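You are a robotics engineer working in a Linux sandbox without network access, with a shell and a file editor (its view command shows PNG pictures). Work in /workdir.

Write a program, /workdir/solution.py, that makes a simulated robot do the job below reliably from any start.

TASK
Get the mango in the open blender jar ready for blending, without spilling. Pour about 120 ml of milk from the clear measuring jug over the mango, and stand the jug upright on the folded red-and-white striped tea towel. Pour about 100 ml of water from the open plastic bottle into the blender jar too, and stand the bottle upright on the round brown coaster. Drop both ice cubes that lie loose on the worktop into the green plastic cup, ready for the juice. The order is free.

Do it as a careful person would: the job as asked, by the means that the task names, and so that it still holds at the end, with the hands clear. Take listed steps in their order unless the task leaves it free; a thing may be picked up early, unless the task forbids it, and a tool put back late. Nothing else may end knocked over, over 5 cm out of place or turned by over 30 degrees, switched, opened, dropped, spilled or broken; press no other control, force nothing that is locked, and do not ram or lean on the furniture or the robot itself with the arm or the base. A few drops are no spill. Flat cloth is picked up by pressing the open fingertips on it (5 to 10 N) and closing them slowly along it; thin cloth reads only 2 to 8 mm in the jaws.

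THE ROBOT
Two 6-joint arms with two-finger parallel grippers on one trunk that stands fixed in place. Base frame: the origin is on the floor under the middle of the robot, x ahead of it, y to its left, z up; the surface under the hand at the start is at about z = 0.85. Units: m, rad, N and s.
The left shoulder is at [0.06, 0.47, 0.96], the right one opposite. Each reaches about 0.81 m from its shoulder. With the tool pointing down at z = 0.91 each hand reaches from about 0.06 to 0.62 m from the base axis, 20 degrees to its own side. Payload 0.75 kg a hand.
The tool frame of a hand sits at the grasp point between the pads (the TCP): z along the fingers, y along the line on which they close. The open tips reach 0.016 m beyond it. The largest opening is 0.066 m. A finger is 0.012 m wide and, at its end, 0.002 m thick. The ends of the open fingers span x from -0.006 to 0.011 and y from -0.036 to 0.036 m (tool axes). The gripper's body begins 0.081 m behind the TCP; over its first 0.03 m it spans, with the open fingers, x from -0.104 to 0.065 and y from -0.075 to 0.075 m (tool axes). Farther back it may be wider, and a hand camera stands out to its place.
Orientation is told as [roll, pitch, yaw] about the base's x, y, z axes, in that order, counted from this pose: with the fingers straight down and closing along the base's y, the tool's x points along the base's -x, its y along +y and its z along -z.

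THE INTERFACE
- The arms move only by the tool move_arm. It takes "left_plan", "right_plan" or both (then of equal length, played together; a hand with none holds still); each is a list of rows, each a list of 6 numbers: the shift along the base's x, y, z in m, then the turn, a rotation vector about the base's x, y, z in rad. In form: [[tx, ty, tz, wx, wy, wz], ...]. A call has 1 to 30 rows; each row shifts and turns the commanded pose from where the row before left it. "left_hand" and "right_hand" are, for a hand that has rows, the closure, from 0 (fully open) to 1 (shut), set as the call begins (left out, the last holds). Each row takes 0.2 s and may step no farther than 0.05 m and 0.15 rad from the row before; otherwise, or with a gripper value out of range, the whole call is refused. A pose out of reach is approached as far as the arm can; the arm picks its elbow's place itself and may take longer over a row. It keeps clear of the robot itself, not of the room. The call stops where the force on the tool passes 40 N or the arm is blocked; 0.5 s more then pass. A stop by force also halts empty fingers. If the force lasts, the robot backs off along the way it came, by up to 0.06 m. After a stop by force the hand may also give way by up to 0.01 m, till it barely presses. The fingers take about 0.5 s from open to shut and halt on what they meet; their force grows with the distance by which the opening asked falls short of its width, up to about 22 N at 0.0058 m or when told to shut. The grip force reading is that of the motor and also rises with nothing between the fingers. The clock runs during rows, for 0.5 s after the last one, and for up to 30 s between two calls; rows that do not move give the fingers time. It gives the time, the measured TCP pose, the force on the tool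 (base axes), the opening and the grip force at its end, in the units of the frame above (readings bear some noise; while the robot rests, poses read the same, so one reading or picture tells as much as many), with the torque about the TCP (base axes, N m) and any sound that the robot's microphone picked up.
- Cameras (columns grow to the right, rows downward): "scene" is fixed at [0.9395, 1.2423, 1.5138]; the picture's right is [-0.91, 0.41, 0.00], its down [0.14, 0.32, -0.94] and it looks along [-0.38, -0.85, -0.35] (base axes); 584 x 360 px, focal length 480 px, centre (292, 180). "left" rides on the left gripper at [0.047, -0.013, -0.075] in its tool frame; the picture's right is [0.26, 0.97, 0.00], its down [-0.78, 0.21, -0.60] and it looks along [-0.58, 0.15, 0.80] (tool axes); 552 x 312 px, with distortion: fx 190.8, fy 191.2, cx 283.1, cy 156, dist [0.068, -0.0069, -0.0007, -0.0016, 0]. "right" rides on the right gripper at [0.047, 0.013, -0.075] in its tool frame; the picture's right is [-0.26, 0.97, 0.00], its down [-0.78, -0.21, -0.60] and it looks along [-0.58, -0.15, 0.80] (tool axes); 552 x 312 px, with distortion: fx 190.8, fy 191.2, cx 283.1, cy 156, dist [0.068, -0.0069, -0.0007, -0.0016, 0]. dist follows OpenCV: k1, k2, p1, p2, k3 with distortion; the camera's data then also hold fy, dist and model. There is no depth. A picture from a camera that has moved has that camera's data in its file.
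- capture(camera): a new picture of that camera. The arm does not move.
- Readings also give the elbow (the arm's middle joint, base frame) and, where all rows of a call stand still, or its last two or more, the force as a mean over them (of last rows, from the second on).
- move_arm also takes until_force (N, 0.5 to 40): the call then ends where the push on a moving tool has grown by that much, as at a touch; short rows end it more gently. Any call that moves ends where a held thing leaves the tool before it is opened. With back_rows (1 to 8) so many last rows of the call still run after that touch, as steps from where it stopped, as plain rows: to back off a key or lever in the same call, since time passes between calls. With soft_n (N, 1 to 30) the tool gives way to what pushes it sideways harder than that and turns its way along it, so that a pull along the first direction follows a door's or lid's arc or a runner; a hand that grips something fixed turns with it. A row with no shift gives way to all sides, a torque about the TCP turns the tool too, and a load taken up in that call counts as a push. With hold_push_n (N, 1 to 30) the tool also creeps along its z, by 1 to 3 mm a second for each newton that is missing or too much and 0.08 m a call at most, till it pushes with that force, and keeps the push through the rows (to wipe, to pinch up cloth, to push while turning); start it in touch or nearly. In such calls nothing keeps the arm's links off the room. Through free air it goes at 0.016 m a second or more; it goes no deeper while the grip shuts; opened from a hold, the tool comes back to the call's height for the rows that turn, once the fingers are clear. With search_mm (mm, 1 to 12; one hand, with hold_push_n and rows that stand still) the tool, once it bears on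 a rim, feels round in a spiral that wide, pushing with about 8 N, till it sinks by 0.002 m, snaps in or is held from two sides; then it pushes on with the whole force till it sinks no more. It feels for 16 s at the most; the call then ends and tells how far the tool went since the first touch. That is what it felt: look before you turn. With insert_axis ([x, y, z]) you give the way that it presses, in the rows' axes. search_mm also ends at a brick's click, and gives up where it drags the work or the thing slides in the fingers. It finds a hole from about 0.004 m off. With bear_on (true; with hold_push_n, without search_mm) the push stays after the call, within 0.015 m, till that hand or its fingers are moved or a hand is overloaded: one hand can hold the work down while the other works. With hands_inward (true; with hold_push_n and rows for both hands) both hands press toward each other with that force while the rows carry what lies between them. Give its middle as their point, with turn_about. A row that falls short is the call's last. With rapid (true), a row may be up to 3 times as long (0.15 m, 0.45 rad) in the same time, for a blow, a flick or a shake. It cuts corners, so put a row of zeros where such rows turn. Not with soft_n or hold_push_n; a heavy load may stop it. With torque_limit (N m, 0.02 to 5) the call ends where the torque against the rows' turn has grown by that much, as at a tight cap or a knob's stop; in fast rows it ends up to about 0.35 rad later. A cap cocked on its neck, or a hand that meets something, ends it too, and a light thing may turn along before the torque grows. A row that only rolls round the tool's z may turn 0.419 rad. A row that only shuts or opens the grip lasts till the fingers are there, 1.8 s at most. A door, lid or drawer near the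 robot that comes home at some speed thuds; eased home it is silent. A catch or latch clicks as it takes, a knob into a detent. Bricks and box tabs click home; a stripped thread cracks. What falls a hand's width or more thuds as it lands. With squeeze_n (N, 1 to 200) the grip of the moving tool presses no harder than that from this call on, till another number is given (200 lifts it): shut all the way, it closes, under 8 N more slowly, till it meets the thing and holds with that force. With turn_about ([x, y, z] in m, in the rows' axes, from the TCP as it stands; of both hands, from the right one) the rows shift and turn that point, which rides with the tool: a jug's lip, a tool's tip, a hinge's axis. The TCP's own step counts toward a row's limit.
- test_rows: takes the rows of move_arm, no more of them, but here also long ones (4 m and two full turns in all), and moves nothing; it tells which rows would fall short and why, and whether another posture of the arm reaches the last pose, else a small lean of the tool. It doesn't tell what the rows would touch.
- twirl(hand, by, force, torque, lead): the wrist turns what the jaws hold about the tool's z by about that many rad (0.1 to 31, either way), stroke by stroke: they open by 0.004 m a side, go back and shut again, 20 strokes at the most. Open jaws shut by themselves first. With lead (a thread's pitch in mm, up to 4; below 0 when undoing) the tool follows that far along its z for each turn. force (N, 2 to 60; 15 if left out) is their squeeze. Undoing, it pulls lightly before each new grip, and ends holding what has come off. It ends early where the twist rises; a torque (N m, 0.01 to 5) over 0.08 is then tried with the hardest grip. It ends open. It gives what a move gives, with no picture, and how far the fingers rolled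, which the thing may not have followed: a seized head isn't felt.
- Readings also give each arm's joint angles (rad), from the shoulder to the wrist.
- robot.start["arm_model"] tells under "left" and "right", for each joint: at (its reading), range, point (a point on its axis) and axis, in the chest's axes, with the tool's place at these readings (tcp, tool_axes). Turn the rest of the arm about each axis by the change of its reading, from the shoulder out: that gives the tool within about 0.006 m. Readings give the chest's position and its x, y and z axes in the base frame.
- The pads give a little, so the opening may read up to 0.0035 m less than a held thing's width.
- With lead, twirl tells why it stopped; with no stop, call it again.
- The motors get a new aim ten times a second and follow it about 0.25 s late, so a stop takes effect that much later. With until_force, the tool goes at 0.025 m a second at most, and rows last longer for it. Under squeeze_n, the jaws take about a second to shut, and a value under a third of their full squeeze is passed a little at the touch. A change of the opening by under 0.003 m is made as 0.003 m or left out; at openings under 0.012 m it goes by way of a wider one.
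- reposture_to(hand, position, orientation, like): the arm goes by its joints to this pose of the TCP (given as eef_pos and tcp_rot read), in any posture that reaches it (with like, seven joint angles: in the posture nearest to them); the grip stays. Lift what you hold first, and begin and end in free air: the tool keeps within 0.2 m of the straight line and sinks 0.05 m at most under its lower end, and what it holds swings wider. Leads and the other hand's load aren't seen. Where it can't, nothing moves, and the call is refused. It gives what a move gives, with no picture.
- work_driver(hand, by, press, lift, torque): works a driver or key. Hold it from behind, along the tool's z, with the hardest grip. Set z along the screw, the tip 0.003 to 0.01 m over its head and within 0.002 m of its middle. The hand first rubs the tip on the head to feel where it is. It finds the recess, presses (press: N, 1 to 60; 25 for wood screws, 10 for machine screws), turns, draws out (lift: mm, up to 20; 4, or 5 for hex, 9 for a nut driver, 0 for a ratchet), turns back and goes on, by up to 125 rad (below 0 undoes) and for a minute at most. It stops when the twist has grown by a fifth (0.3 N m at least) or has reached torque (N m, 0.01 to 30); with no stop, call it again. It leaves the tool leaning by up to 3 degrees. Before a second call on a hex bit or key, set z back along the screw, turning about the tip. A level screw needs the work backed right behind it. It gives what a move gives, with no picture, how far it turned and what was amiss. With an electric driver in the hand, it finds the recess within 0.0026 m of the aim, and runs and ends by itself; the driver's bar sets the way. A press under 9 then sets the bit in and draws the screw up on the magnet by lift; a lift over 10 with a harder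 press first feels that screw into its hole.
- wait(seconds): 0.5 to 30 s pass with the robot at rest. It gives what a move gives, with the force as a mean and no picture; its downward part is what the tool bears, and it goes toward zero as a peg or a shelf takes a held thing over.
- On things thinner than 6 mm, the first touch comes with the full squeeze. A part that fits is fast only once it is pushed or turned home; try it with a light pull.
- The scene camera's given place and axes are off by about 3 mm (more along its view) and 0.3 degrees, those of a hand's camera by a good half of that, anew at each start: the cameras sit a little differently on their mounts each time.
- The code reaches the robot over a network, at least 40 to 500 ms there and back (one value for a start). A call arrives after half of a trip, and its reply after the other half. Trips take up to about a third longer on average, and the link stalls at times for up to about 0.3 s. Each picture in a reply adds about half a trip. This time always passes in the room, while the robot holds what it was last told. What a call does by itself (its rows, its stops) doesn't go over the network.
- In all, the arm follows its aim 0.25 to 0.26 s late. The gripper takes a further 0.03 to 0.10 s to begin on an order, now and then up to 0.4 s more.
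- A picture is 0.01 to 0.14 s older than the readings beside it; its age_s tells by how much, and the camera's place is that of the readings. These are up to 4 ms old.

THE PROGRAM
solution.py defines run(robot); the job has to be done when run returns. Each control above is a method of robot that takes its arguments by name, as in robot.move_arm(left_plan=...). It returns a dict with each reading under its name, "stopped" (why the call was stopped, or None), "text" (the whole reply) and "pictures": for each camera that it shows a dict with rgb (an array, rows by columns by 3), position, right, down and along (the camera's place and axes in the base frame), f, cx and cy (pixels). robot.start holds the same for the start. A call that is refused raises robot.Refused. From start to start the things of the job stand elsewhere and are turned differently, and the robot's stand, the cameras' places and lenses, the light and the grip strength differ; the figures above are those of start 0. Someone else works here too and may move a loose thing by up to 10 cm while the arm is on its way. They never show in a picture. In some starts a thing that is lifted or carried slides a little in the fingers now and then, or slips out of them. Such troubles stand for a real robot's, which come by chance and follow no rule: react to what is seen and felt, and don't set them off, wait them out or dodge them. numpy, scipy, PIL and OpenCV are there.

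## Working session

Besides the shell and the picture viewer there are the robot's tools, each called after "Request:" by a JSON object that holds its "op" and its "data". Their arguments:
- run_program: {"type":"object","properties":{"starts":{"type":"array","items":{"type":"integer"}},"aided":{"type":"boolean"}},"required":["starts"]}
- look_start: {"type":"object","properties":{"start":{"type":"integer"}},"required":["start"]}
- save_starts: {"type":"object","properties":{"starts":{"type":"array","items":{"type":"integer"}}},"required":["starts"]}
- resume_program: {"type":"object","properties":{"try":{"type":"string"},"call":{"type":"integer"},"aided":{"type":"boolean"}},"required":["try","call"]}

Start 0 reads:
time_s: 0.0
left_eef_pos: [0.3005, 0.4699, 1.1584]
left_tcp_rot: [0.002, 0.004, 0.0]
left_force: [-0.1, 0.2, 0.4]
left_moment: [0.0, 0.01, 0.02]
left_grip_width: 0.066
left_grip_force: 0.0
left_joint angles: [0.002, -0.339, 0.0, 1.587, -0.002, 1.897, 0.002]
left_elbow: [0.0169, 0.4699, 1.263]
right_eef_pos: [0.3005, -0.4702, 1.158]
right_tcp_rot: [-0.002, 0.005, -0.004]
right_force: [-0.1, 0.1, -0.6]
right_moment: [-0.02, 0.03, 0.0]
right_grip_width: 0.066
right_grip_force: 0.0
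right_joint angles: [0.0, -0.337, 0.0, 1.587, -0.002, 1.899, 0.002]
right_elbow: [0.0169, -0.47, 1.2629]
chest position: [-0.0003, -0.0, 0.9601]
chest axes: [[1.0, 0.0, 0.0], [0.0, 1.0, 0.0], [0.0, 0.0, 1.0]]
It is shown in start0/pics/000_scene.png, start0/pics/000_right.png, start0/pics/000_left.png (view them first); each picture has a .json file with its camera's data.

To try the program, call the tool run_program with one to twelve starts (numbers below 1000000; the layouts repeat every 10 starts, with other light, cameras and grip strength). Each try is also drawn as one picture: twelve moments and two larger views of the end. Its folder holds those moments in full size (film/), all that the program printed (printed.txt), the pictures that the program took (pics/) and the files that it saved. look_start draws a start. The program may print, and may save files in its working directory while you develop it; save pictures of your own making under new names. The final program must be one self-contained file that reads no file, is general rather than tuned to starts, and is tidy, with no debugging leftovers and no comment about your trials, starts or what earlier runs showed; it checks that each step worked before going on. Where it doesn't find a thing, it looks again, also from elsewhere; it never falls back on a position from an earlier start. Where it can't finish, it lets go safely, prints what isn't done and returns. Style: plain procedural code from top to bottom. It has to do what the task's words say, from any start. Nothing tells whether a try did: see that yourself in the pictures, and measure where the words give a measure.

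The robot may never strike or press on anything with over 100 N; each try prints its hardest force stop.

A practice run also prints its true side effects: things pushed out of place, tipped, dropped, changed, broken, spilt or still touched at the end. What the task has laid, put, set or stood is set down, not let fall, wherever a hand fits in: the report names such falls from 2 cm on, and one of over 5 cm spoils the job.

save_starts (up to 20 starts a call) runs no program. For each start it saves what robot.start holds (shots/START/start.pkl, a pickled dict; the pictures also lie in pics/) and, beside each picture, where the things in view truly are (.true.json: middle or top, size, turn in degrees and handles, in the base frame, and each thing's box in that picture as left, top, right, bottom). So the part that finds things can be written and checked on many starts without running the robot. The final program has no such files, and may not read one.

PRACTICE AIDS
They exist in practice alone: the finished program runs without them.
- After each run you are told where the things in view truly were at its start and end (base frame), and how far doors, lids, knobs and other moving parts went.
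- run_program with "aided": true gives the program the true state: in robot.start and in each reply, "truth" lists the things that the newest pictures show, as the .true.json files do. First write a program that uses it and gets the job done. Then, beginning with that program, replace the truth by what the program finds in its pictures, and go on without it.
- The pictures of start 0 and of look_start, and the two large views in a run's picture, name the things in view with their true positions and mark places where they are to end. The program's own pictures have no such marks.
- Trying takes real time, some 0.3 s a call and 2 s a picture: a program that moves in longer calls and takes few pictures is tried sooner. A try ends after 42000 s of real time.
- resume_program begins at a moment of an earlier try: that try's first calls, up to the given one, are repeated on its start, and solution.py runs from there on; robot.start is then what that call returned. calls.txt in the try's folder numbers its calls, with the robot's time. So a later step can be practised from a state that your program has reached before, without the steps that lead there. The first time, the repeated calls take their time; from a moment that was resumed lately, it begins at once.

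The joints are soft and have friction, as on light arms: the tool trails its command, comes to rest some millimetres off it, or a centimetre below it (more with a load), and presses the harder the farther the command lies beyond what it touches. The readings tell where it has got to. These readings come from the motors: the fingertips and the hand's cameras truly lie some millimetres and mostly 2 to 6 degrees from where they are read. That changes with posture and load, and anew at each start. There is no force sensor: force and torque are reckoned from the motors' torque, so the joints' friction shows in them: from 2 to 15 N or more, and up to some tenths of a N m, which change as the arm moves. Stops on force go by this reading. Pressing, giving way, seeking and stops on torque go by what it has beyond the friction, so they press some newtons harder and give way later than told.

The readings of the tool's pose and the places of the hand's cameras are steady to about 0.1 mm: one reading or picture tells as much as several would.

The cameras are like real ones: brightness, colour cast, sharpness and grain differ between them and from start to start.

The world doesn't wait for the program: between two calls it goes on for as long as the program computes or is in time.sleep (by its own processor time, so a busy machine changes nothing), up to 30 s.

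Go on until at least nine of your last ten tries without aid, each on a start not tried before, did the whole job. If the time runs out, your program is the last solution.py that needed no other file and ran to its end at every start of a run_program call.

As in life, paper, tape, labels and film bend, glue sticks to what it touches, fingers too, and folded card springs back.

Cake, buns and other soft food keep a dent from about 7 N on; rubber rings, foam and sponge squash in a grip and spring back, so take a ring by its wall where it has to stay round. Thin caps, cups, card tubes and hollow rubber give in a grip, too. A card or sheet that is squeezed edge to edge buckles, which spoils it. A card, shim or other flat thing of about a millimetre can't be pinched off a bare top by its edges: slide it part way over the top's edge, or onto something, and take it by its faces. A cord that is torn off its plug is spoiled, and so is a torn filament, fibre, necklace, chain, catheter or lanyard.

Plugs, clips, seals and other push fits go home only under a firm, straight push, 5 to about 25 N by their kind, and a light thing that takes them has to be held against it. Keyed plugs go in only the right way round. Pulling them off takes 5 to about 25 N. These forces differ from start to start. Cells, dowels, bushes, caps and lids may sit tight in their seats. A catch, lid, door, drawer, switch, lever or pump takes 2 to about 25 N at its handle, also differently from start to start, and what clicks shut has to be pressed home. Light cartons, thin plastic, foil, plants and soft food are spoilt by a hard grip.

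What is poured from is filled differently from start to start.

```bash
cd /workdir; ls -laR . | head -50; cat start0/pics/*.json; nproc; free -g; python3 -c "import cv2, scipy, numpy; print(cv2.__version__, scipy.__version__, numpy.__version__)"
```

```text
.:
total 16
drwxr-xr-x  4 agent agent 4096 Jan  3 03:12 .
drwxr-xr-x 22 root  root  4096 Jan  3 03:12 ..
drwxr-xr-x  2 agent agent 4096 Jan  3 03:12 pics
drwxr-xr-x  3 agent agent 4096 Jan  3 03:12 start0

./pics:
total 8
drwxr-xr-x 2 agent agent 4096 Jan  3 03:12 .
drwxr-xr-x 4 agent agent 4096 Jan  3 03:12 ..

./start0:
total 12
drwxr-xr-x 3 agent agent 4096 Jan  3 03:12 .
drwxr-xr-x 4 agent agent 4096 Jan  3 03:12 ..
drwxr-xr-x 2 agent agent 4096 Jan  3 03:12 pics

./start0/pics:
total 736
drwxr-xr-x 2 agent agent   4096 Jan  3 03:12 .
drwxr-xr-x 3 agent agent   4096 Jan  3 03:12 ..
-rw-r--r-- 1 agent agent    275 Jan  1  1970 000_left.json
-rw-r--r-- 1 agent agent 208147 Jan  1  1970 000_left.png
-rw-r--r-- 1 agent agent    278 Jan  1  1970 000_right.json
-rw-r--r-- 1 agent agent 207364 Jan  1  1970 000_right.png
-rw-r--r-- 1 agent agent    198 Jan  1  1970 000_scene.json
-rw-r--r-- 1 agent agent 314817 Jan  1  1970 000_scene.png
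{"position": [0.2531, 0.4574, 1.2337], "right": [-0.257, 0.9664, 0.0021], "down": [0.7778, 0.2056, 0.594], "along": [0.5736, 0.1543, -0.8045], "f": 190.8, "cx": 283.1, "cy": 156.0, "fy": 191.2, "dist": [0.068, -0.0069, -0.0007, -0.0016, 0], "model": "radial", "age_s": 0.113}{"position": [0.2531, -0.4569, 1.2329], "right": [0.2588, 0.966, -0.0034], "down": [0.7788, -0.2065, 0.5922], "along": [0.5713, -0.156, -0.8057], "f": 190.8, "cx": 283.1, "cy": 156.0, "fy": 191.2, "dist": [0.068, -0.0069, -0.0007, -0.0016, 0], "model": "radial", "age_s": 0.105}{"position": [0.9395, 1.2423, 1.5138], "right": [-0.9122, 0.4098, 0.0], "down": [0.1433, 0.3189, -0.9369], "along": [-0.3839, -0.8546, -0.3496], "f": 479.8, "cx": 292.0, "cy": 180.0, "age_s": 0.116}2
               total        used        free      shared  buff/cache   available
Mem:               3           0           3           0           0           3
Swap:              0           0           0
4.12.0 1.16.1 2.3.5
```

View /workdir/start0/pics/000_scene.png

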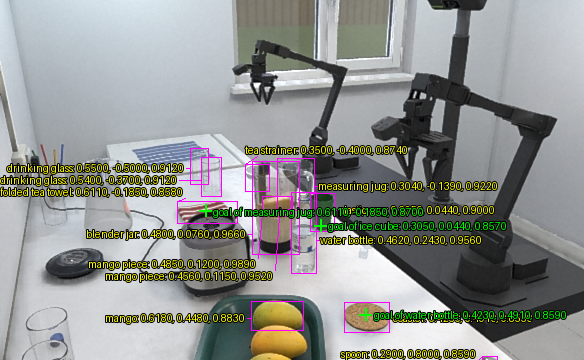

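View /workdir/start0/pics/000_right.png

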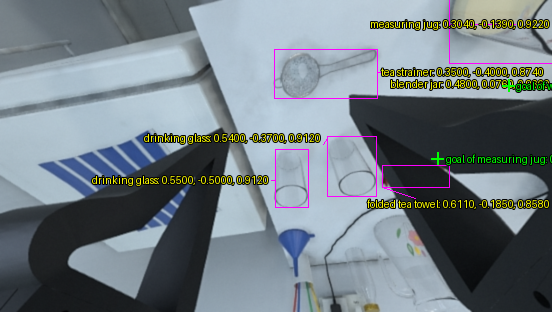

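View /workdir/start0/pics/000_left.png

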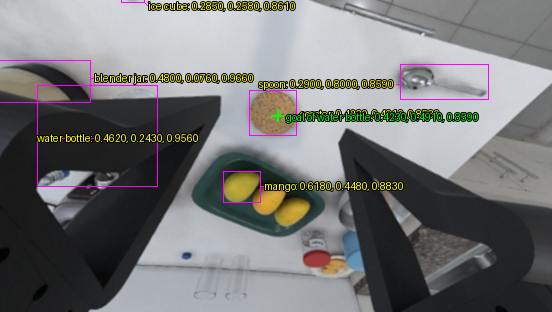

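Request:
{"op": "save_starts", "data": {"starts": [0,1,2,3,4,5,6,7,8,9,10,11,12,13,14,15,16,17,18,19]}}

```text
shots/0: start.pkl, pics/000_scene.true.json, pics/000_right.true.json, pics/000_left.true.json
shots/1: start.pkl, pics/000_scene.true.json, pics/000_right.true.json, pics/000_left.true.json
shots/2: start.pkl, pics/000_scene.true.json, pics/000_right.true.json, pics/000_left.true.json
shots/3: start.pkl, pics/000_scene.true.json, pics/000_right.true.json, pics/000_left.true.json
shots/4: start.pkl, pics/000_scene.true.json, pics/000_right.true.json, pics/000_left.true.json
shots/5: start.pkl, pics/000_scene.true.json, pics/000_right.true.json, pics/000_left.true.json
shots/6: start.pkl, pics/000_scene.true.json, pics/000_right.true.json, pics/000_left.true.json
shots/7: start.pkl, pics/000_scene.true.json, pics/000_right.true.json, pics/000_left.true.json
shots/8: start.pkl, pics/000_scene.true.json, pics/000_right.true.json, pics/000_left.true.json
shots/9: start.pkl, pics/000_scene.true.json, pics/000_right.true.json, pics/000_left.true.json
shots/10: start.pkl, pics/000_scene.true.json, pics/000_right.true.json, pics/000_left.true.json
shots/11: start.pkl, pics/000_scene.true.json, pics/000_right.true.json, pics/000_left.true.json
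shots/12: start.pkl, pics/000_scene.true.json, pics/000_right.true.json, pics/000_left.true.json
shots/13: start.pkl, pics/000_scene.true.json, pics/000_right.true.json, pics/000_left.true.json
shots/14: start.pkl, pics/000_scene.true.json, pics/000_right.true.json, pics/000_left.true.json
shots/15: start.pkl, pics/000_scene.true.json, pics/000_right.true.json, pics/000_left.true.json
shots/16: start.pkl, pics/000_scene.true.json, pics/000_right.true.json, pics/000_left.true.json
shots/17: start.pkl, pics/000_scene.true.json, pics/000_right.true.json, pics/000_left.true.json
shots/18: start.pkl, pics/000_scene.true.json, pics/000_right.true.json, pics/000_left.true.json
shots/19: start.pkl, pics/000_scene.true.json, pics/000_right.true.json, pics/000_left.true.json
```

```bash
cd /workdir; ls shots/0 shots/0/pics; cat shots/0/pics/000_scene.true.json; echo; python3 -c "
import pickle,pprint
d=pickle.load(open('shots/0/start.pkl','rb'))
for k,v in d.items():
    if k=='pictures':
        for c,p in v.items(): print(c,{a:(b if a!='rgb' else b.shape) for a,b in p.items()})
    else: print(k); pprint.pprint(v,width=200)
"
```

```text
shots/0:
pics
start.pkl

shots/0/pics:
000_left.json
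000_left.png
000_left.true.json
000_right.json
000_right.png
000_right.true.json
000_scene.json
000_scene.png
000_scene.true.json
{"time_s": 0.0, "things": [{"name": "measuring jug", "centre": [0.304, -0.139, 0.922], "size": [0.173, 0.12, 0.145], "yaw": 98.0, "tilt": 0, "foot_top_z": [0.85, 0.995], "handles": [[0.293, -0.059, 0.93]], "box": [277, 158, 314, 210]}, {"name": "blender jar", "centre": [0.48, 0.076, 0.966], "size": [0.176, 0.124, 0.232], "yaw": -90.0, "tilt": 0, "foot_top_z": [0.85, 1.082], "handles": [[0.48, -0.005, 1.0]], "box": [252, 161, 299, 254]}, {"name": "folded tea towel", "centre": [0.611, -0.185, 0.858], "size": [0.158, 0.164, 0.017], "yaw": 92.0, "tilt": 0, "foot_top_z": [0.849, 0.867], "box": [177, 201, 237, 223]}, {"name": "water bottle", "centre": [0.462, 0.243, 0.956], "size": [0.064, 0.064, 0.213], "yaw": 5.0, "tilt": 0, "foot_top_z": [0.85, 1.063], "box": [291, 192, 316, 273]}, {"name": "coaster", "centre": [0.423, 0.491, 0.853], "size": [0.1, 0.1, 0.006], "yaw": 80.0, "tilt": 0, "foot_top_z": [0.85, 0.856], "box": [344, 302, 389, 332]}, {"name": "plastic cup", "centre": [0.305, 0.044, 0.9], "size": [0.074, 0.072, 0.1], "yaw": 18.0, "tilt": 0, "foot_top_z": [0.85, 0.95], "box": [310, 193, 334, 231]}, {"name": "ice cube", "centre": [0.285, 0.258, 0.861], "size": [0.023, 0.023, 0.022], "yaw": 46.0, "tilt": 0, "foot_top_z": [0.85, 0.872]}, {"name": "tea strainer", "centre": [0.35, -0.4, 0.874], "size": [0.184, 0.065, 0.047], "yaw": -90.0, "tilt": 0, "foot_top_z": [0.85, 0.897], "handles": [[0.35, -0.36, 0.864]], "box": [245, 164, 269, 191]}, {"name": "drinking glass", "centre": [0.55, -0.5, 0.912], "size": [0.068, 0.066, 0.125], "yaw": -30.0, "tilt": 0, "foot_top_z": [0.85, 0.975], "box": [190, 148, 208, 184]}, {"name": "drinking glass", "centre":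 [0.54, -0.37, 0.912], "size": [0.068, 0.066, 0.125], "yaw": -50.0, "tilt": 0, "foot_top_z": [0.85, 0.975], "box": [201, 157, 221, 196]}, {"name": "spoon", "centre": [0.29, 0.8, 0.859], "size": [0.189, 0.039, 0.018], "yaw": -90.0, "tilt": 0, "foot_top_z": [0.85, 0.868], "handles": [[0.29, 0.826, 0.858]], "box": [482, 356, 497, 360]}, {"name": "mango", "centre": [0.618, 0.448, 0.883], "size": [0.106, 0.072, 0.058], "yaw": -28.0, "tilt": 0, "foot_top_z": [0.854, 0.912], "box": [251, 301, 303, 330]}, {"name": "mango piece", "centre": [0.485, 0.12, 0.989], "size": [0.078, 0.046, 0.032], "yaw": -16.0, "tilt": 11, "foot_top_z": [0.965, 1.013], "box": [262, 196, 292, 212]}, {"name": "mango piece", "centre": [0.456, 0.115, 0.952], "size": [0.073, 0.043, 0.032], "yaw": -101.0, "tilt": 38, "foot_top_z": [0.918, 0.987], "box": [279, 209, 293, 216]}]}
stopped
None
text
('time_s: 0.0\n'
 'left_eef_pos: [0.3005, 0.4699, 1.1584]\n'
 'left_tcp_rot: [0.002, 0.004, 0.0]\n'
 'left_force: [-0.1, 0.2, 0.4]\n'
 'left_moment: [0.0, 0.01, 0.02]\n'
 'left_grip_width: 0.066\n'
 'left_grip_force: 0.0\n'
 'left_joint angles: [0.002, -0.339, 0.0, 1.587, -0.002, 1.897, 0.002]\n'
 'left_elbow: [0.0169, 0.4699, 1.263]\n'
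 'right_eef_pos: [0.3005, -0.4702, 1.158]\n'
 'right_tcp_rot: [-0.002, 0.005, -0.004]\n'
 'right_force: [-0.1, 0.1, -0.6]\n'
 'right_moment: [-0.02, 0.03, 0.0]\n'
 'right_grip_width: 0.066\n'
 'right_grip_force: 0.0\n'
 'right_joint angles: [0.0, -0.337, 0.0, 1.587, -0.002, 1.899, 0.002]\n'
 'right_elbow: [0.0169, -0.47, 1.2629]\n'
 'chest position: [-0.0003, -0.0, 0.9601]\n'
 'chest axes: [[1.0, 0.0, 0.0], [0.0, 1.0, 0.0], [0.0, 0.0, 1.0]]')
time_s
0.0
left_eef_pos
[0.3005, 0.4699, 1.1584]
left_tcp_rot
[0.002, 0.004, 0.0]
left_force
[-0.1, 0.2, 0.4]
left_moment
[0.0, 0.01, 0.02]
left_grip_width
0.066
left_grip_force
0.0
left_joint angles
[0.002, -0.339, 0.0, 1.587, -0.002, 1.897, 0.002]
left_elbow
[0.0169, 0.4699, 1.263]
right_eef_pos
[0.3005, -0.4702, 1.158]
right_tcp_rot
[-0.002, 0.005, -0.004]
right_force
[-0.1, 0.1, -0.6]
right_moment
[-0.02, 0.03, 0.0]
right_grip_width
0.066
right_grip_force
0.0
right_joint angles
[0.0, -0.337, 0.0, 1.587, -0.002, 1.899, 0.002]
right_elbow
[0.0169, -0.47, 1.2629]
chest position
[-0.0003, -0.0, 0.9601]
chest axes
[[1.0, 0.0, 0.0], [0.0, 1.0, 0.0], [0.0, 0.0, 1.0]]
scene {'position': array([0.9395, 1.2423, 1.5138]), 'right': array([-0.9122,  0.4098,  0.    ]), 'down': array([ 0.1433,  0.3189, -0.9369]), 'along': array([-0.3839, -0.8546, -0.3496]), 'f': 479.8, 'cx': 292.0, 'cy': 180.0, 'age_s': 0.116, 'rgb': (360, 584, 3)}
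right {'position': array([ 0.2531, -0.4569,  1.2329]), 'right': array([ 0.2588,  0.966 , -0.0034]), 'down': array([ 0.7788, -0.2065,  0.5922]), 'along': array([ 0.5713, -0.156 , -0.8057]), 'f': 190.8, 'cx': 283.1, 'cy': 156.0, 'fy': 191.2, 'dist': array([ 0.068 , -0.0069, -0.0007, -0.0016,  0.    ]), 'model': 'radial', 'age_s': 0.105, 'rgb': (312, 552, 3)}
left {'position': array([0.2531, 0.4574, 1.2337]), 'right': array([-0.257 ,  0.9664,  0.0021]), 'down': array([0.7778, 0.2056, 0.594 ]), 'along': array([ 0.5736,  0.1543, -0.8045]), 'f': 190.8, 'cx': 283.1, 'cy': 156.0, 'fy': 191.2, 'dist': array([ 0.068 , -0.0069, -0.0007, -0.0016,  0.    ]), 'model': 'radial', 'age_s': 0.113, 'rgb': (312, 552, 3)}
arm_model
{'left': {'at': [0.00227, -0.33859, 0.0, 1.58581, -0.00192, 1.89805, 0.00175],
          'axis': [[0.0, 0.0, -1.0], [0.0023, 1.0, 0.0], [0.0, 0.0, 0.0], [0.0023, 1.0, 0.0], [-0.9481, 0.0022, -0.3179], [0.0017, 1.0, 0.0019], [0.0037, -0.0019, 1.0]],
          'point': [[0.06, 0.47, -0.0481], [0.06, 0.47, 0.0], [0.06, 0.47, 0.0], [0.0165, 0.4701, 0.3027], [0.2061, 0.4697, 0.3663], [0.3009, 0.4694, 0.3981], [0.3006, 0.4696, 0.2934]],
          'range': [[-3.05433, 3.05433], [-1.81514, 1.22173], [0.0, 0.0], [0.03491, 3.10669], [-3.05433, 3.05433], [-1.8326, 2.19911], [-3.05433, 3.05433]],
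          'slides': [False, False, False, False, False, False, False],
          'tcp': [0.3003, 0.4698, 0.1984],
          'tool_axes': [[-1.0, -0.0009, 0.0029], [-0.0009, 1.0, 0.0019], [-0.0029, 0.0019, -1.0]]},
 'right': {'at': [0.00052, -0.3372, 0.0, 1.58598, -0.0014, 1.89857, 0.00244],
           'axis': [[0.0, 0.0, 1.0], [-0.0004, 1.0, 0.0], [0.0, 0.0, 0.0], [-0.0004, 1.0, 0.0], [0.9486, 0.0004, 0.3164], [0.0, 1.0, -0.0013], [-0.0058, -0.0013, -1.0]],
           'point': [[0.06, -0.47, -0.048], [0.06, -0.47, 0.0], [0.06, -0.47, 0.0], [0.0169, -0.47, 0.3028], [0.2067, -0.4699, 0.3661], [0.3015, -0.4699, 0.3977], [0.3009, -0.47, 0.293]],
           'range': [[-3.05433, 3.05433], [-1.81514, 1.22173], [0.0, 0.0], [0.03491, 3.10669], [-3.05433, 3.05433], [-1.8326, 2.19911], [-3.05433, 3.05433]],
           'slides': [False, False, False, False, False, False, False],
           'tcp': [0.3004, -0.4702, 0.198],
           'tool_axes': [[-1.0, 0.0032, 0.005], [0.0032, 1.0, -0.0013], [-0.005, -0.0013, -1.0]]}}
```

```bash
cd /workdir; mkdir -p tmp; cat > tools_sheet.py <<'E'
import pickle,sys,numpy as np,cv2
def sheet(ims,cols,path,scale=1):
    ims=[cv2.resize(i,None,fx=scale,fy=scale,interpolation=cv2.INTER_CUBIC) if scale!=1 else i for i in ims]
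    h=max(i.shape[0] for i in ims); w=max(i.shape[1] for i in ims)
    rows=(len(ims)+cols-1)//cols
    S=np.zeros((rows*h,cols*w,3),np.uint8)
    for k,i in enumerate(ims): S[k//cols*h:k//cols*h+i.shape[0],k%cols*w:k%cols*w+i.shape[1]]=i
    cv2.imwrite(path,S[:,:,::-1])
E
python3 -c "
from tools_sheet import *
D=[pickle.load(open(f'shots/{s}/start.pkl','rb')) for s in range(20)]
sheet([d['pictures']['scene']['rgb'] for d in D[:6]],2,'tmp/a.png',1.5)
sheet([d['pictures']['scene']['rgb'] for d in D[6:12]],2,'tmp/b.png',1.5)
import json
for s in range(20):
    T={}
    for c in ['scene','left','right']:
        for t in json.load(open(f'shots/{s}/pics/000_{c}.true.json'))['things']:
            T[(t['name'],tuple(t['centre']))]=t
    p=D[s]['pictures']['scene']
    print('---',s,p['position'],p['along'],p['f'],D[s]['left_eef_pos'],D[s]['right_eef_pos'])
    for k,t in sorted(T.items()):
        if s<10 or t['name'] in('measuring jug','water bottle'): print('  ',t['name'],t['centre'],t['size'],t['yaw'],t['foot_top_z'],t.get('handles',''))
"
```

```text
--- 0 [0.9395 1.2423 1.5138] [-0.3839 -0.8546 -0.3496] 479.8 [0.3005, 0.4699, 1.1584] [0.3005, -0.4702, 1.158]
   blender jar [0.48, 0.076, 0.966] [0.176, 0.124, 0.232] -90.0 [0.85, 1.082] [[0.48, -0.005, 1.0]]
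   coaster [0.423, 0.491, 0.853] [0.1, 0.1, 0.006] 80.0 [0.85, 0.856] 
   drinking glass [0.54, -0.37, 0.912] [0.068, 0.066, 0.125] -50.0 [0.85, 0.975] 
   drinking glass [0.55, -0.5, 0.912] [0.068, 0.066, 0.125] -30.0 [0.85, 0.975] 
   folded tea towel [0.611, -0.185, 0.858] [0.158, 0.164, 0.017] 92.0 [0.849, 0.867] 
   ice cube [0.285, 0.258, 0.861] [0.023, 0.023, 0.022] 46.0 [0.85, 0.872] 
   mango [0.618, 0.448, 0.883] [0.106, 0.072, 0.058] -28.0 [0.854, 0.912] 
   mango piece [0.456, 0.115, 0.952] [0.073, 0.043, 0.032] -101.0 [0.918, 0.987] 
   mango piece [0.485, 0.12, 0.989] [0.078, 0.046, 0.032] -16.0 [0.965, 1.013] 
   measuring jug [0.304, -0.139, 0.922] [0.173, 0.12, 0.145] 98.0 [0.85, 0.995] [[0.293, -0.059, 0.93]]
   plastic cup [0.305, 0.044, 0.9] [0.074, 0.072, 0.1] 18.0 [0.85, 0.95] 
   spoon [0.29, 0.8, 0.859] [0.189, 0.039, 0.018] -90.0 [0.85, 0.868] [[0.29, 0.826, 0.858]]
   tea strainer [0.35, -0.4, 0.874] [0.184, 0.065, 0.047] -90.0 [0.85, 0.897] [[0.35, -0.36, 0.864]]
   water bottle [0.462, 0.243, 0.956] [0.064, 0.064, 0.213] 5.0 [0.85, 1.063] 
--- 1 [0.1423 1.3378 1.3901] [ 0.1033 -0.9647 -0.2423] 494.5 [0.3002, 0.4698, 1.1576] [0.3001, -0.4705, 1.1574]
   blender jar [0.48, 0.026, 0.966] [0.176, 0.124, 0.232] -90.0 [0.85, 1.082] [[0.48, -0.055, 1.0]]
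   coaster [0.353, 0.357, 0.853] [0.1, 0.1, 0.006] 163.0 [0.85, 0.856] 
   drinking glass [0.54, -0.42, 0.912] [0.068, 0.066, 0.125] -50.0 [0.85, 0.975] 
   drinking glass [0.55, -0.55, 0.912] [0.068, 0.066, 0.125] -30.0 [0.85, 0.975] 
   folded tea towel [0.629, -0.236, 0.858] [0.158, 0.164, 0.017] -174.0 [0.849, 0.867] 
   mango [0.618, 0.398, 0.883] [0.106, 0.072, 0.058] -28.0 [0.854, 0.912] 
   mango [0.65, 0.477, 0.884] [0.108, 0.074, 0.06] -20.0 [0.854, 0.914] 
   measuring jug [0.281, -0.243, 0.922] [0.173, 0.12, 0.145] 84.0 [0.85, 0.995] [[0.289, -0.164, 0.93]]
   plastic cup [0.26, 0.033, 0.9] [0.074, 0.072, 0.1] -3.0 [0.85, 0.95] 
   spoon [0.29, 0.75, 0.859] [0.189, 0.039, 0.018] -90.0 [0.85, 0.868] [[0.29, 0.776, 0.858]]
   tea strainer [0.35, -0.45, 0.874] [0.184, 0.065, 0.047] -90.0 [0.85, 0.897] [[0.35, -0.41, 0.864]]
   water bottle [0.368, 0.204, 0.956] [0.064, 0.064, 0.213] -117.0 [0.85, 1.063] 
--- 2 [0.934  0.7365 1.4444] [-0.6121 -0.7049 -0.3584] 390.6 [0.3002, 0.4704, 1.1572] [0.3003, -0.4696, 1.1577]
   blender jar [0.48, -0.024, 0.966] [0.176, 0.124, 0.232] -90.0 [0.85, 1.082] [[0.48, -0.105, 1.0]]
   coaster [0.334, 0.359, 0.853] [0.1, 0.1, 0.006] -72.0 [0.85, 0.856] 
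   drinking glass [0.54, -0.47, 0.912] [0.068, 0.066, 0.125] -50.0 [0.85, 0.975] 
   drinking glass [0.55, -0.6, 0.912] [0.068, 0.066, 0.125] -30.0 [0.85, 0.975] 
   folded tea towel [0.563, -0.227, 0.858] [0.158, 0.164, 0.017] 100.0 [0.849, 0.867] 
   mango [0.618, 0.348, 0.883] [0.106, 0.072, 0.058] -28.0 [0.854, 0.912] 
   measuring jug [0.317, -0.246, 0.922] [0.173, 0.12, 0.145] 158.0 [0.85, 0.995] [[0.243, -0.216, 0.93]]
   plastic cup [0.352, -0.067, 0.9] [0.074, 0.072, 0.1] 172.0 [0.85, 0.95] 
   spoon [0.29, 0.7, 0.859] [0.189, 0.039, 0.018] -90.0 [0.85, 0.868] [[0.29, 0.726, 0.858]]
   tea strainer [0.35, -0.5, 0.874] [0.184, 0.065, 0.047] -90.0 [0.85, 0.897] [[0.35, -0.46, 0.864]]
   water bottle [0.422, 0.174, 0.956] [0.064, 0.064, 0.213] 18.0 [0.85, 1.063] 
--- 3 [0.6747 1.2769 1.5237] [-0.2094 -0.9146 -0.3459] 494.5 [0.3006, 0.4703, 1.1574] [0.3005, -0.4706, 1.1578]
   blender jar [0.48, 0.026, 0.966] [0.176, 0.124, 0.232] -90.0 [0.85, 1.082] [[0.48, -0.055, 1.0]]
   coaster [0.401, 0.352, 0.853] [0.1, 0.1, 0.006] -44.0 [0.85, 0.856] 
   drinking glass [0.54, -0.42, 0.912] [0.068, 0.066, 0.125] -50.0 [0.85, 0.975] 
   drinking glass [0.55, -0.55, 0.912] [0.068, 0.066, 0.125] -30.0 [0.85, 0.975] 
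   folded tea towel [0.636, -0.227, 0.858] [0.158, 0.164, 0.017] -28.0 [0.849, 0.867] 
   mango [0.618, 0.398, 0.883] [0.106, 0.072, 0.058] -28.0 [0.854, 0.912] 
   mango [0.65, 0.477, 0.884] [0.108, 0.074, 0.06] -20.0 [0.854, 0.914] 
   measuring jug [0.322, -0.177, 0.922] [0.173, 0.12, 0.145] -31.0 [0.85, 0.995] [[0.391, -0.219, 0.93]]
   plastic cup [0.263, 0.0, 0.9] [0.074, 0.072, 0.1] 11.0 [0.85, 0.95] 
   spoon [0.29, 0.75, 0.859] [0.189, 0.039, 0.018] -90.0 [0.85, 0.868] [[0.29, 0.776, 0.858]]
   tea strainer [0.35, -0.45, 0.874] [0.184, 0.065, 0.047] -90.0 [0.85, 0.897] [[0.35, -0.41, 0.864]]
   water bottle [0.413, 0.212, 0.956] [0.064, 0.064, 0.213] 171.0 [0.85, 1.063] 
--- 4 [0.8283 0.851  1.445 ] [-0.4707 -0.8008 -0.3704] 375.8 [0.2999, 0.4705, 1.1573] [0.3003, -0.4697, 1.1577]
   blender jar [0.53, -0.024, 0.966] [0.176, 0.124, 0.232] -90.0 [0.85, 1.082] [[0.53, -0.105, 1.0]]
   coaster [0.377, 0.353, 0.853] [0.1, 0.1, 0.006] 87.0 [0.85, 0.856] 
   drinking glass [0.59, -0.47, 0.912] [0.068, 0.066, 0.125] -50.0 [0.85, 0.975] 
   drinking glass [0.6, -0.6, 0.912] [0.068, 0.066, 0.125] -30.0 [0.85, 0.975] 
   folded tea towel [0.583, -0.259, 0.858] [0.158, 0.164, 0.017] 158.0 [0.849, 0.867] 
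   ice cube [0.293, 0.191, 0.861] [0.023, 0.023, 0.022] 111.0 [0.85, 0.872] 
   measuring jug [0.358, -0.237, 0.922] [0.173, 0.12, 0.145] 97.0 [0.85, 0.995] [[0.349, -0.158, 0.93]]
   plastic cup [0.334, -0.065, 0.9] [0.074, 0.072, 0.1] 106.0 [0.85, 0.95] 
   spoon [0.34, 0.7, 0.859] [0.189, 0.039, 0.018] -90.0 [0.85, 0.868] [[0.34, 0.726, 0.858]]
   tea strainer [0.4, -0.5, 0.874] [0.184, 0.065, 0.047] -90.0 [0.85, 0.897] [[0.4, -0.46, 0.864]]
   water bottle [0.446, 0.186, 0.956] [0.064, 0.064, 0.213] 44.0 [0.85, 1.063] 
--- 5 [0.7267 0.8664 1.5215] [-0.3493 -0.8274 -0.4398] 386.4 [0.2999, 0.4698, 1.1579] [0.3002, -0.4704, 1.1574]
   blender jar [0.48, -0.024, 0.966] [0.176, 0.124, 0.232] -90.0 [0.85, 1.082] [[0.48, -0.105, 1.0]]
   coaster [0.383, 0.294, 0.853] [0.1, 0.1, 0.006] 97.0 [0.85, 0.856] 
   drinking glass [0.54, -0.47, 0.912] [0.068, 0.066, 0.125] -50.0 [0.85, 0.975] 
   drinking glass [0.55, -0.6, 0.912] [0.068, 0.066, 0.125] -30.0 [0.85, 0.975] 
   folded tea towel [0.637, -0.223, 0.858] [0.158, 0.164, 0.017] 90.0 [0.849, 0.867] 
   ice cube [0.382, -0.035, 0.861] [0.023, 0.023, 0.022] 164.0 [0.85, 0.872] 
   mango [0.618, 0.348, 0.883] [0.106, 0.072, 0.058] -28.0 [0.854, 0.912] 
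   mango [0.65, 0.427, 0.884] [0.108, 0.074, 0.06] -20.0 [0.854, 0.914] 
   measuring jug [0.349, -0.271, 0.922] [0.173, 0.12, 0.145] -40.0 [0.85, 0.995] [[0.411, -0.323, 0.93]]
   plastic cup [0.268, -0.092, 0.9] [0.074, 0.072, 0.1] 55.0 [0.85, 0.95] 
   spoon [0.29, 0.7, 0.859] [0.189, 0.039, 0.018] -90.0 [0.85, 0.868] [[0.29, 0.726, 0.858]]
   tea strainer [0.35, -0.5, 0.874] [0.184, 0.065, 0.047] -90.0 [0.85, 0.897] [[0.35, -0.46, 0.864]]
   water bottle [0.395, 0.132, 0.956] [0.064, 0.064, 0.213] 179.0 [0.85, 1.063] 
--- 6 [0.9381 0.7942 1.5364] [-0.5185 -0.727  -0.4501] 400.8 [0.3001, 0.4707, 1.1573] [0.3003, -0.4695, 1.1579]
   blender jar [0.53, 0.026, 0.966] [0.176, 0.124, 0.232] -90.0 [0.85, 1.082] [[0.53, -0.055, 1.0]]
   coaster [0.47, 0.32, 0.853] [0.1, 0.1, 0.006] -90.0 [0.85, 0.856] 
   drinking glass [0.59, -0.42, 0.912] [0.068, 0.066, 0.125] -50.0 [0.85, 0.975] 
   drinking glass [0.6, -0.55, 0.912] [0.068, 0.066, 0.125] -30.0 [0.85, 0.975] 
   folded tea towel [0.689, -0.245, 0.858] [0.158, 0.164, 0.017] 175.0 [0.849, 0.867] 
   ice cube [0.32, 0.214, 0.861] [0.023, 0.023, 0.022] -107.0 [0.85, 0.872] 
   ice cube [0.405, 0.213, 0.861] [0.023, 0.023, 0.022] 173.0 [0.85, 0.872] 
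   measuring jug [0.367, -0.157, 0.922] [0.173, 0.12, 0.145] 173.0 [0.85, 0.995] [[0.288, -0.148, 0.93]]
   plastic cup [0.341, 0.027, 0.9] [0.074, 0.072, 0.1] -77.0 [0.85, 0.95] 
   spoon [0.34, 0.75, 0.859] [0.189, 0.039, 0.018] -90.0 [0.85, 0.868] [[0.34, 0.776, 0.858]]
   tea strainer [0.4, -0.45, 0.874] [0.184, 0.065, 0.047] -90.0 [0.85, 0.897] [[0.4, -0.41, 0.864]]
   water bottle [0.359, 0.315, 0.956] [0.064, 0.064, 0.213] 171.0 [0.85, 1.063] 
--- 7 [-0.152   0.4747  1.809 ] [ 0.508  -0.4758 -0.7181] 387.4 [0.3004, 0.4699, 1.1579] [0.2998, -0.4707, 1.1577]
   blender jar [0.53, 0.026, 0.966] [0.176, 0.124, 0.232] -90.0 [0.85, 1.082] [[0.53, -0.055, 1.0]]
   coaster [0.413, 0.404, 0.853] [0.1, 0.1, 0.006] 92.0 [0.85, 0.856] 
   drinking glass [0.59, -0.42, 0.912] [0.068, 0.066, 0.125] -50.0 [0.85, 0.975] 
   drinking glass [0.6, -0.55, 0.912] [0.068, 0.066, 0.125] -30.0 [0.85, 0.975] 
   folded tea towel [0.661, -0.212, 0.858] [0.158, 0.164, 0.017] 98.0 [0.849, 0.867] 
   ice cube [0.359, 0.084, 0.861] [0.023, 0.023, 0.022] 13.0 [0.85, 0.872] 
   measuring jug [0.352, -0.216, 0.922] [0.173, 0.12, 0.145] 130.0 [0.85, 0.995] [[0.299, -0.155, 0.93]]
   plastic cup [0.392, -0.016, 0.9] [0.074, 0.072, 0.1] -178.0 [0.85, 0.95] 
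   spoon [0.34, 0.75, 0.859] [0.189, 0.039, 0.018] -90.0 [0.85, 0.868] [[0.34, 0.776, 0.858]]
   tea strainer [0.4, -0.45, 0.874] [0.184, 0.065, 0.047] -90.0 [0.85, 0.897] [[0.4, -0.41, 0.864]]
   water bottle [0.338, 0.222, 0.956] [0.064, 0.064, 0.213] -136.0 [0.85, 1.063] 
--- 8 [0.5834 1.3706 1.4465] [-0.1981 -0.9422 -0.27  ] 494.5 [0.3, 0.4701, 1.1577] [0.3001, -0.4704, 1.158]
   blender jar [0.48, -0.074, 0.966] [0.176, 0.124, 0.232] -90.0 [0.85, 1.082] [[0.48, -0.155, 1.0]]
   coaster [0.408, 0.344, 0.853] [0.1, 0.1, 0.006] -21.0 [0.85, 0.856] 
   drinking glass [0.54, -0.52, 0.912] [0.068, 0.066, 0.125] -50.0 [0.85, 0.975] 
   drinking glass [0.55, -0.65, 0.912] [0.068, 0.066, 0.125] -30.0 [0.85, 0.975] 
   folded tea towel [0.613, -0.318, 0.858] [0.158, 0.164, 0.017] -159.0 [0.849, 0.867] 
   mango piece [0.586, 0.649, 0.867] [0.042, 0.03, 0.022] -60.0 [0.849, 0.885] 
   measuring jug [0.313, -0.346, 0.922] [0.173, 0.12, 0.145] -9.0 [0.85, 0.995] [[0.393, -0.36, 0.93]]
   plastic cup [0.319, -0.079, 0.9] [0.074, 0.072, 0.1] -109.0 [0.85, 0.95] 
   spoon [0.29, 0.65, 0.859] [0.189, 0.039, 0.018] -90.0 [0.85, 0.868] [[0.29, 0.676, 0.858]]
   tea strainer [0.35, -0.55, 0.874] [0.184, 0.065, 0.047] -90.0 [0.85, 0.897] [[0.35, -0.51, 0.864]]
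   water bottle [0.391, 0.158, 0.956] [0.064, 0.064, 0.213] 136.0 [0.85, 1.063] 
--- 9 [-0.1752  0.4966  1.8116] [ 0.4921 -0.4996 -0.7129] 406.3 [0.3003, 0.4701, 1.1578] [0.3, -0.4697, 1.1576]
   blender jar [0.48, 0.026, 0.966] [0.176, 0.124, 0.232] -90.0 [0.85, 1.082] [[0.48, -0.055, 1.0]]
   coaster [0.417, 0.383, 0.853] [0.1, 0.1, 0.006] 173.0 [0.85, 0.856] 
   drinking glass [0.54, -0.42, 0.912] [0.068, 0.066, 0.125] -50.0 [0.85, 0.975] 
   drinking glass [0.55, -0.55, 0.912] [0.068, 0.066, 0.125] -30.0 [0.85, 0.975] 
   folded tea towel [0.567, -0.239, 0.858] [0.158, 0.164, 0.017] -94.0 [0.849, 0.867] 
   ice cube [0.348, 0.246, 0.861] [0.023, 0.023, 0.022] 176.0 [0.85, 0.872] 
   ice cube [0.379, 0.197, 0.861] [0.023, 0.023, 0.022] 45.0 [0.85, 0.872] 
   mango [0.618, 0.398, 0.883] [0.106, 0.072, 0.058] -28.0 [0.854, 0.912] 
   mango [0.65, 0.477, 0.884] [0.108, 0.074, 0.06] -20.0 [0.854, 0.914] 
   measuring jug [0.328, -0.222, 0.922] [0.173, 0.12, 0.145] 124.0 [0.85, 0.995] [[0.283, -0.155, 0.93]]
   plastic cup [0.287, 0.022, 0.9] [0.074, 0.072, 0.1] 137.0 [0.85, 0.95] 
   spoon [0.29, 0.75, 0.859] [0.189, 0.039, 0.018] -90.0 [0.85, 0.868] [[0.29, 0.776, 0.858]]
   tea strainer [0.35, -0.45, 0.874] [0.184, 0.065, 0.047] -90.0 [0.85, 0.897] [[0.35, -0.41, 0.864]]
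   water bottle [0.283, 0.34, 0.956] [0.064, 0.064, 0.213] -97.0 [0.85, 1.063] 
--- 10 [0.2438 1.3992 1.3794] [ 0.0403 -0.967  -0.2517] 473.2 [0.3001, 0.4696, 1.1581] [0.3003, -0.4702, 1.1581]
   measuring jug [0.304, -0.139, 0.922] [0.173, 0.12, 0.145] 98.0 [0.85, 0.995] [[0.293, -0.059, 0.93]]
   water bottle [0.462, 0.243, 0.956] [0.064, 0.064, 0.213] 5.0 [0.85, 1.063] 
--- 11 [-0.2584  0.5949  2.2181] [ 0.3975 -0.422  -0.8148] 494.5 [0.3001, 0.4697, 1.1573] [0.3, -0.4704, 1.1574]
   measuring jug [0.281, -0.243, 0.922] [0.173, 0.12, 0.145] 84.0 [0.85, 0.995] [[0.289, -0.164, 0.93]]
   water bottle [0.368, 0.204, 0.956] [0.064, 0.064, 0.213] -117.0 [0.85, 1.063] 
--- 12 [0.7317 0.8726 1.4149] [-0.3947 -0.847  -0.3561] 356.1 [0.3003, 0.4703, 1.1571] [0.3005, -0.4696, 1.1577]
   measuring jug [0.317, -0.246, 0.922] [0.173, 0.12, 0.145] 158.0 [0.85, 0.995] [[0.243, -0.216, 0.93]]
   water bottle [0.422, 0.174, 0.956] [0.064, 0.064, 0.213] 18.0 [0.85, 1.063] 
--- 13 [0.9704 1.1335 1.6267] [-0.4142 -0.8099 -0.4154] 494.5 [0.3004, 0.4702, 1.1573] [0.3004, -0.4708, 1.1577]
   measuring jug [0.322, -0.177, 0.922] [0.173, 0.12, 0.145] -31.0 [0.85, 0.995] [[0.391, -0.219, 0.93]]
   water bottle [0.413, 0.212, 0.956] [0.064, 0.064, 0.213] 171.0 [0.85, 1.063] 
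--- 14 [0.8172 1.1796 1.6597] [-0.3274 -0.8353 -0.4417] 494.5 [0.3001, 0.4704, 1.1571] [0.3006, -0.4696, 1.1581]
   measuring jug [0.358, -0.237, 0.922] [0.173, 0.12, 0.145] 97.0 [0.85, 0.995] [[0.349, -0.158, 0.93]]
   water bottle [0.446, 0.186, 0.956] [0.064, 0.064, 0.213] 44.0 [0.85, 1.063] 
--- 15 [0.9797 1.1159 1.6265] [-0.4309 -0.8091 -0.3996] 494.5 [0.3003, 0.4698, 1.158] [0.3002, -0.4703, 1.1572]
   measuring jug [0.349, -0.271, 0.922] [0.173, 0.12, 0.145] -40.0 [0.85, 0.995] [[0.411, -0.323, 0.93]]
   water bottle [0.395, 0.132, 0.956] [0.064, 0.064, 0.213] 179.0 [0.85, 1.063] 
--- 16 [1.0097 0.7702 1.4818] [-0.5879 -0.7095 -0.3885] 404.0 [0.2999, 0.4708, 1.1573] [0.3002, -0.4698, 1.1579]
   measuring jug [0.367, -0.157, 0.922] [0.173, 0.12, 0.145] 173.0 [0.85, 0.995] [[0.288, -0.148, 0.93]]
   water bottle [0.359, 0.315, 0.956] [0.064, 0.064, 0.213] 171.0 [0.85, 1.063] 
--- 17 [0.4685 0.9567 1.4206] [-0.1128 -0.9093 -0.4006] 317.2 [0.3005, 0.4698, 1.1581] [0.2997, -0.4707, 1.1577]
   measuring jug [0.352, -0.216, 0.922] [0.173, 0.12, 0.145] 130.0 [0.85, 0.995] [[0.299, -0.155, 0.93]]
   water bottle [0.338, 0.222, 0.956] [0.064, 0.064, 0.213] -136.0 [0.85, 1.063] 
--- 18 [0.5271 1.0347 1.365 ] [-0.1879 -0.9364 -0.2963] 377.9 [0.3002, 0.4702, 1.1576] [0.3001, -0.4707, 1.1583]
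   measuring jug [0.313, -0.346, 0.922] [0.173, 0.12, 0.145] -9.0 [0.85, 0.995] [[0.393, -0.36, 0.93]]
   water bottle [0.391, 0.158, 0.956] [0.064, 0.064, 0.213] 136.0 [0.85, 1.063] 
--- 19 [-0.1547  0.5434  1.7908] [ 0.4541 -0.5545 -0.6974] 402.4 [0.3001, 0.47, 1.1577] [0.3, -0.4697, 1.1576]
   measuring jug [0.328, -0.222, 0.922] [0.173, 0.12, 0.145] 124.0 [0.85, 0.995] [[0.283, -0.155, 0.93]]
   water bottle [0.283, 0.34, 0.956] [0.064, 0.064, 0.213] -97.0 [0.85, 1.063] 
```

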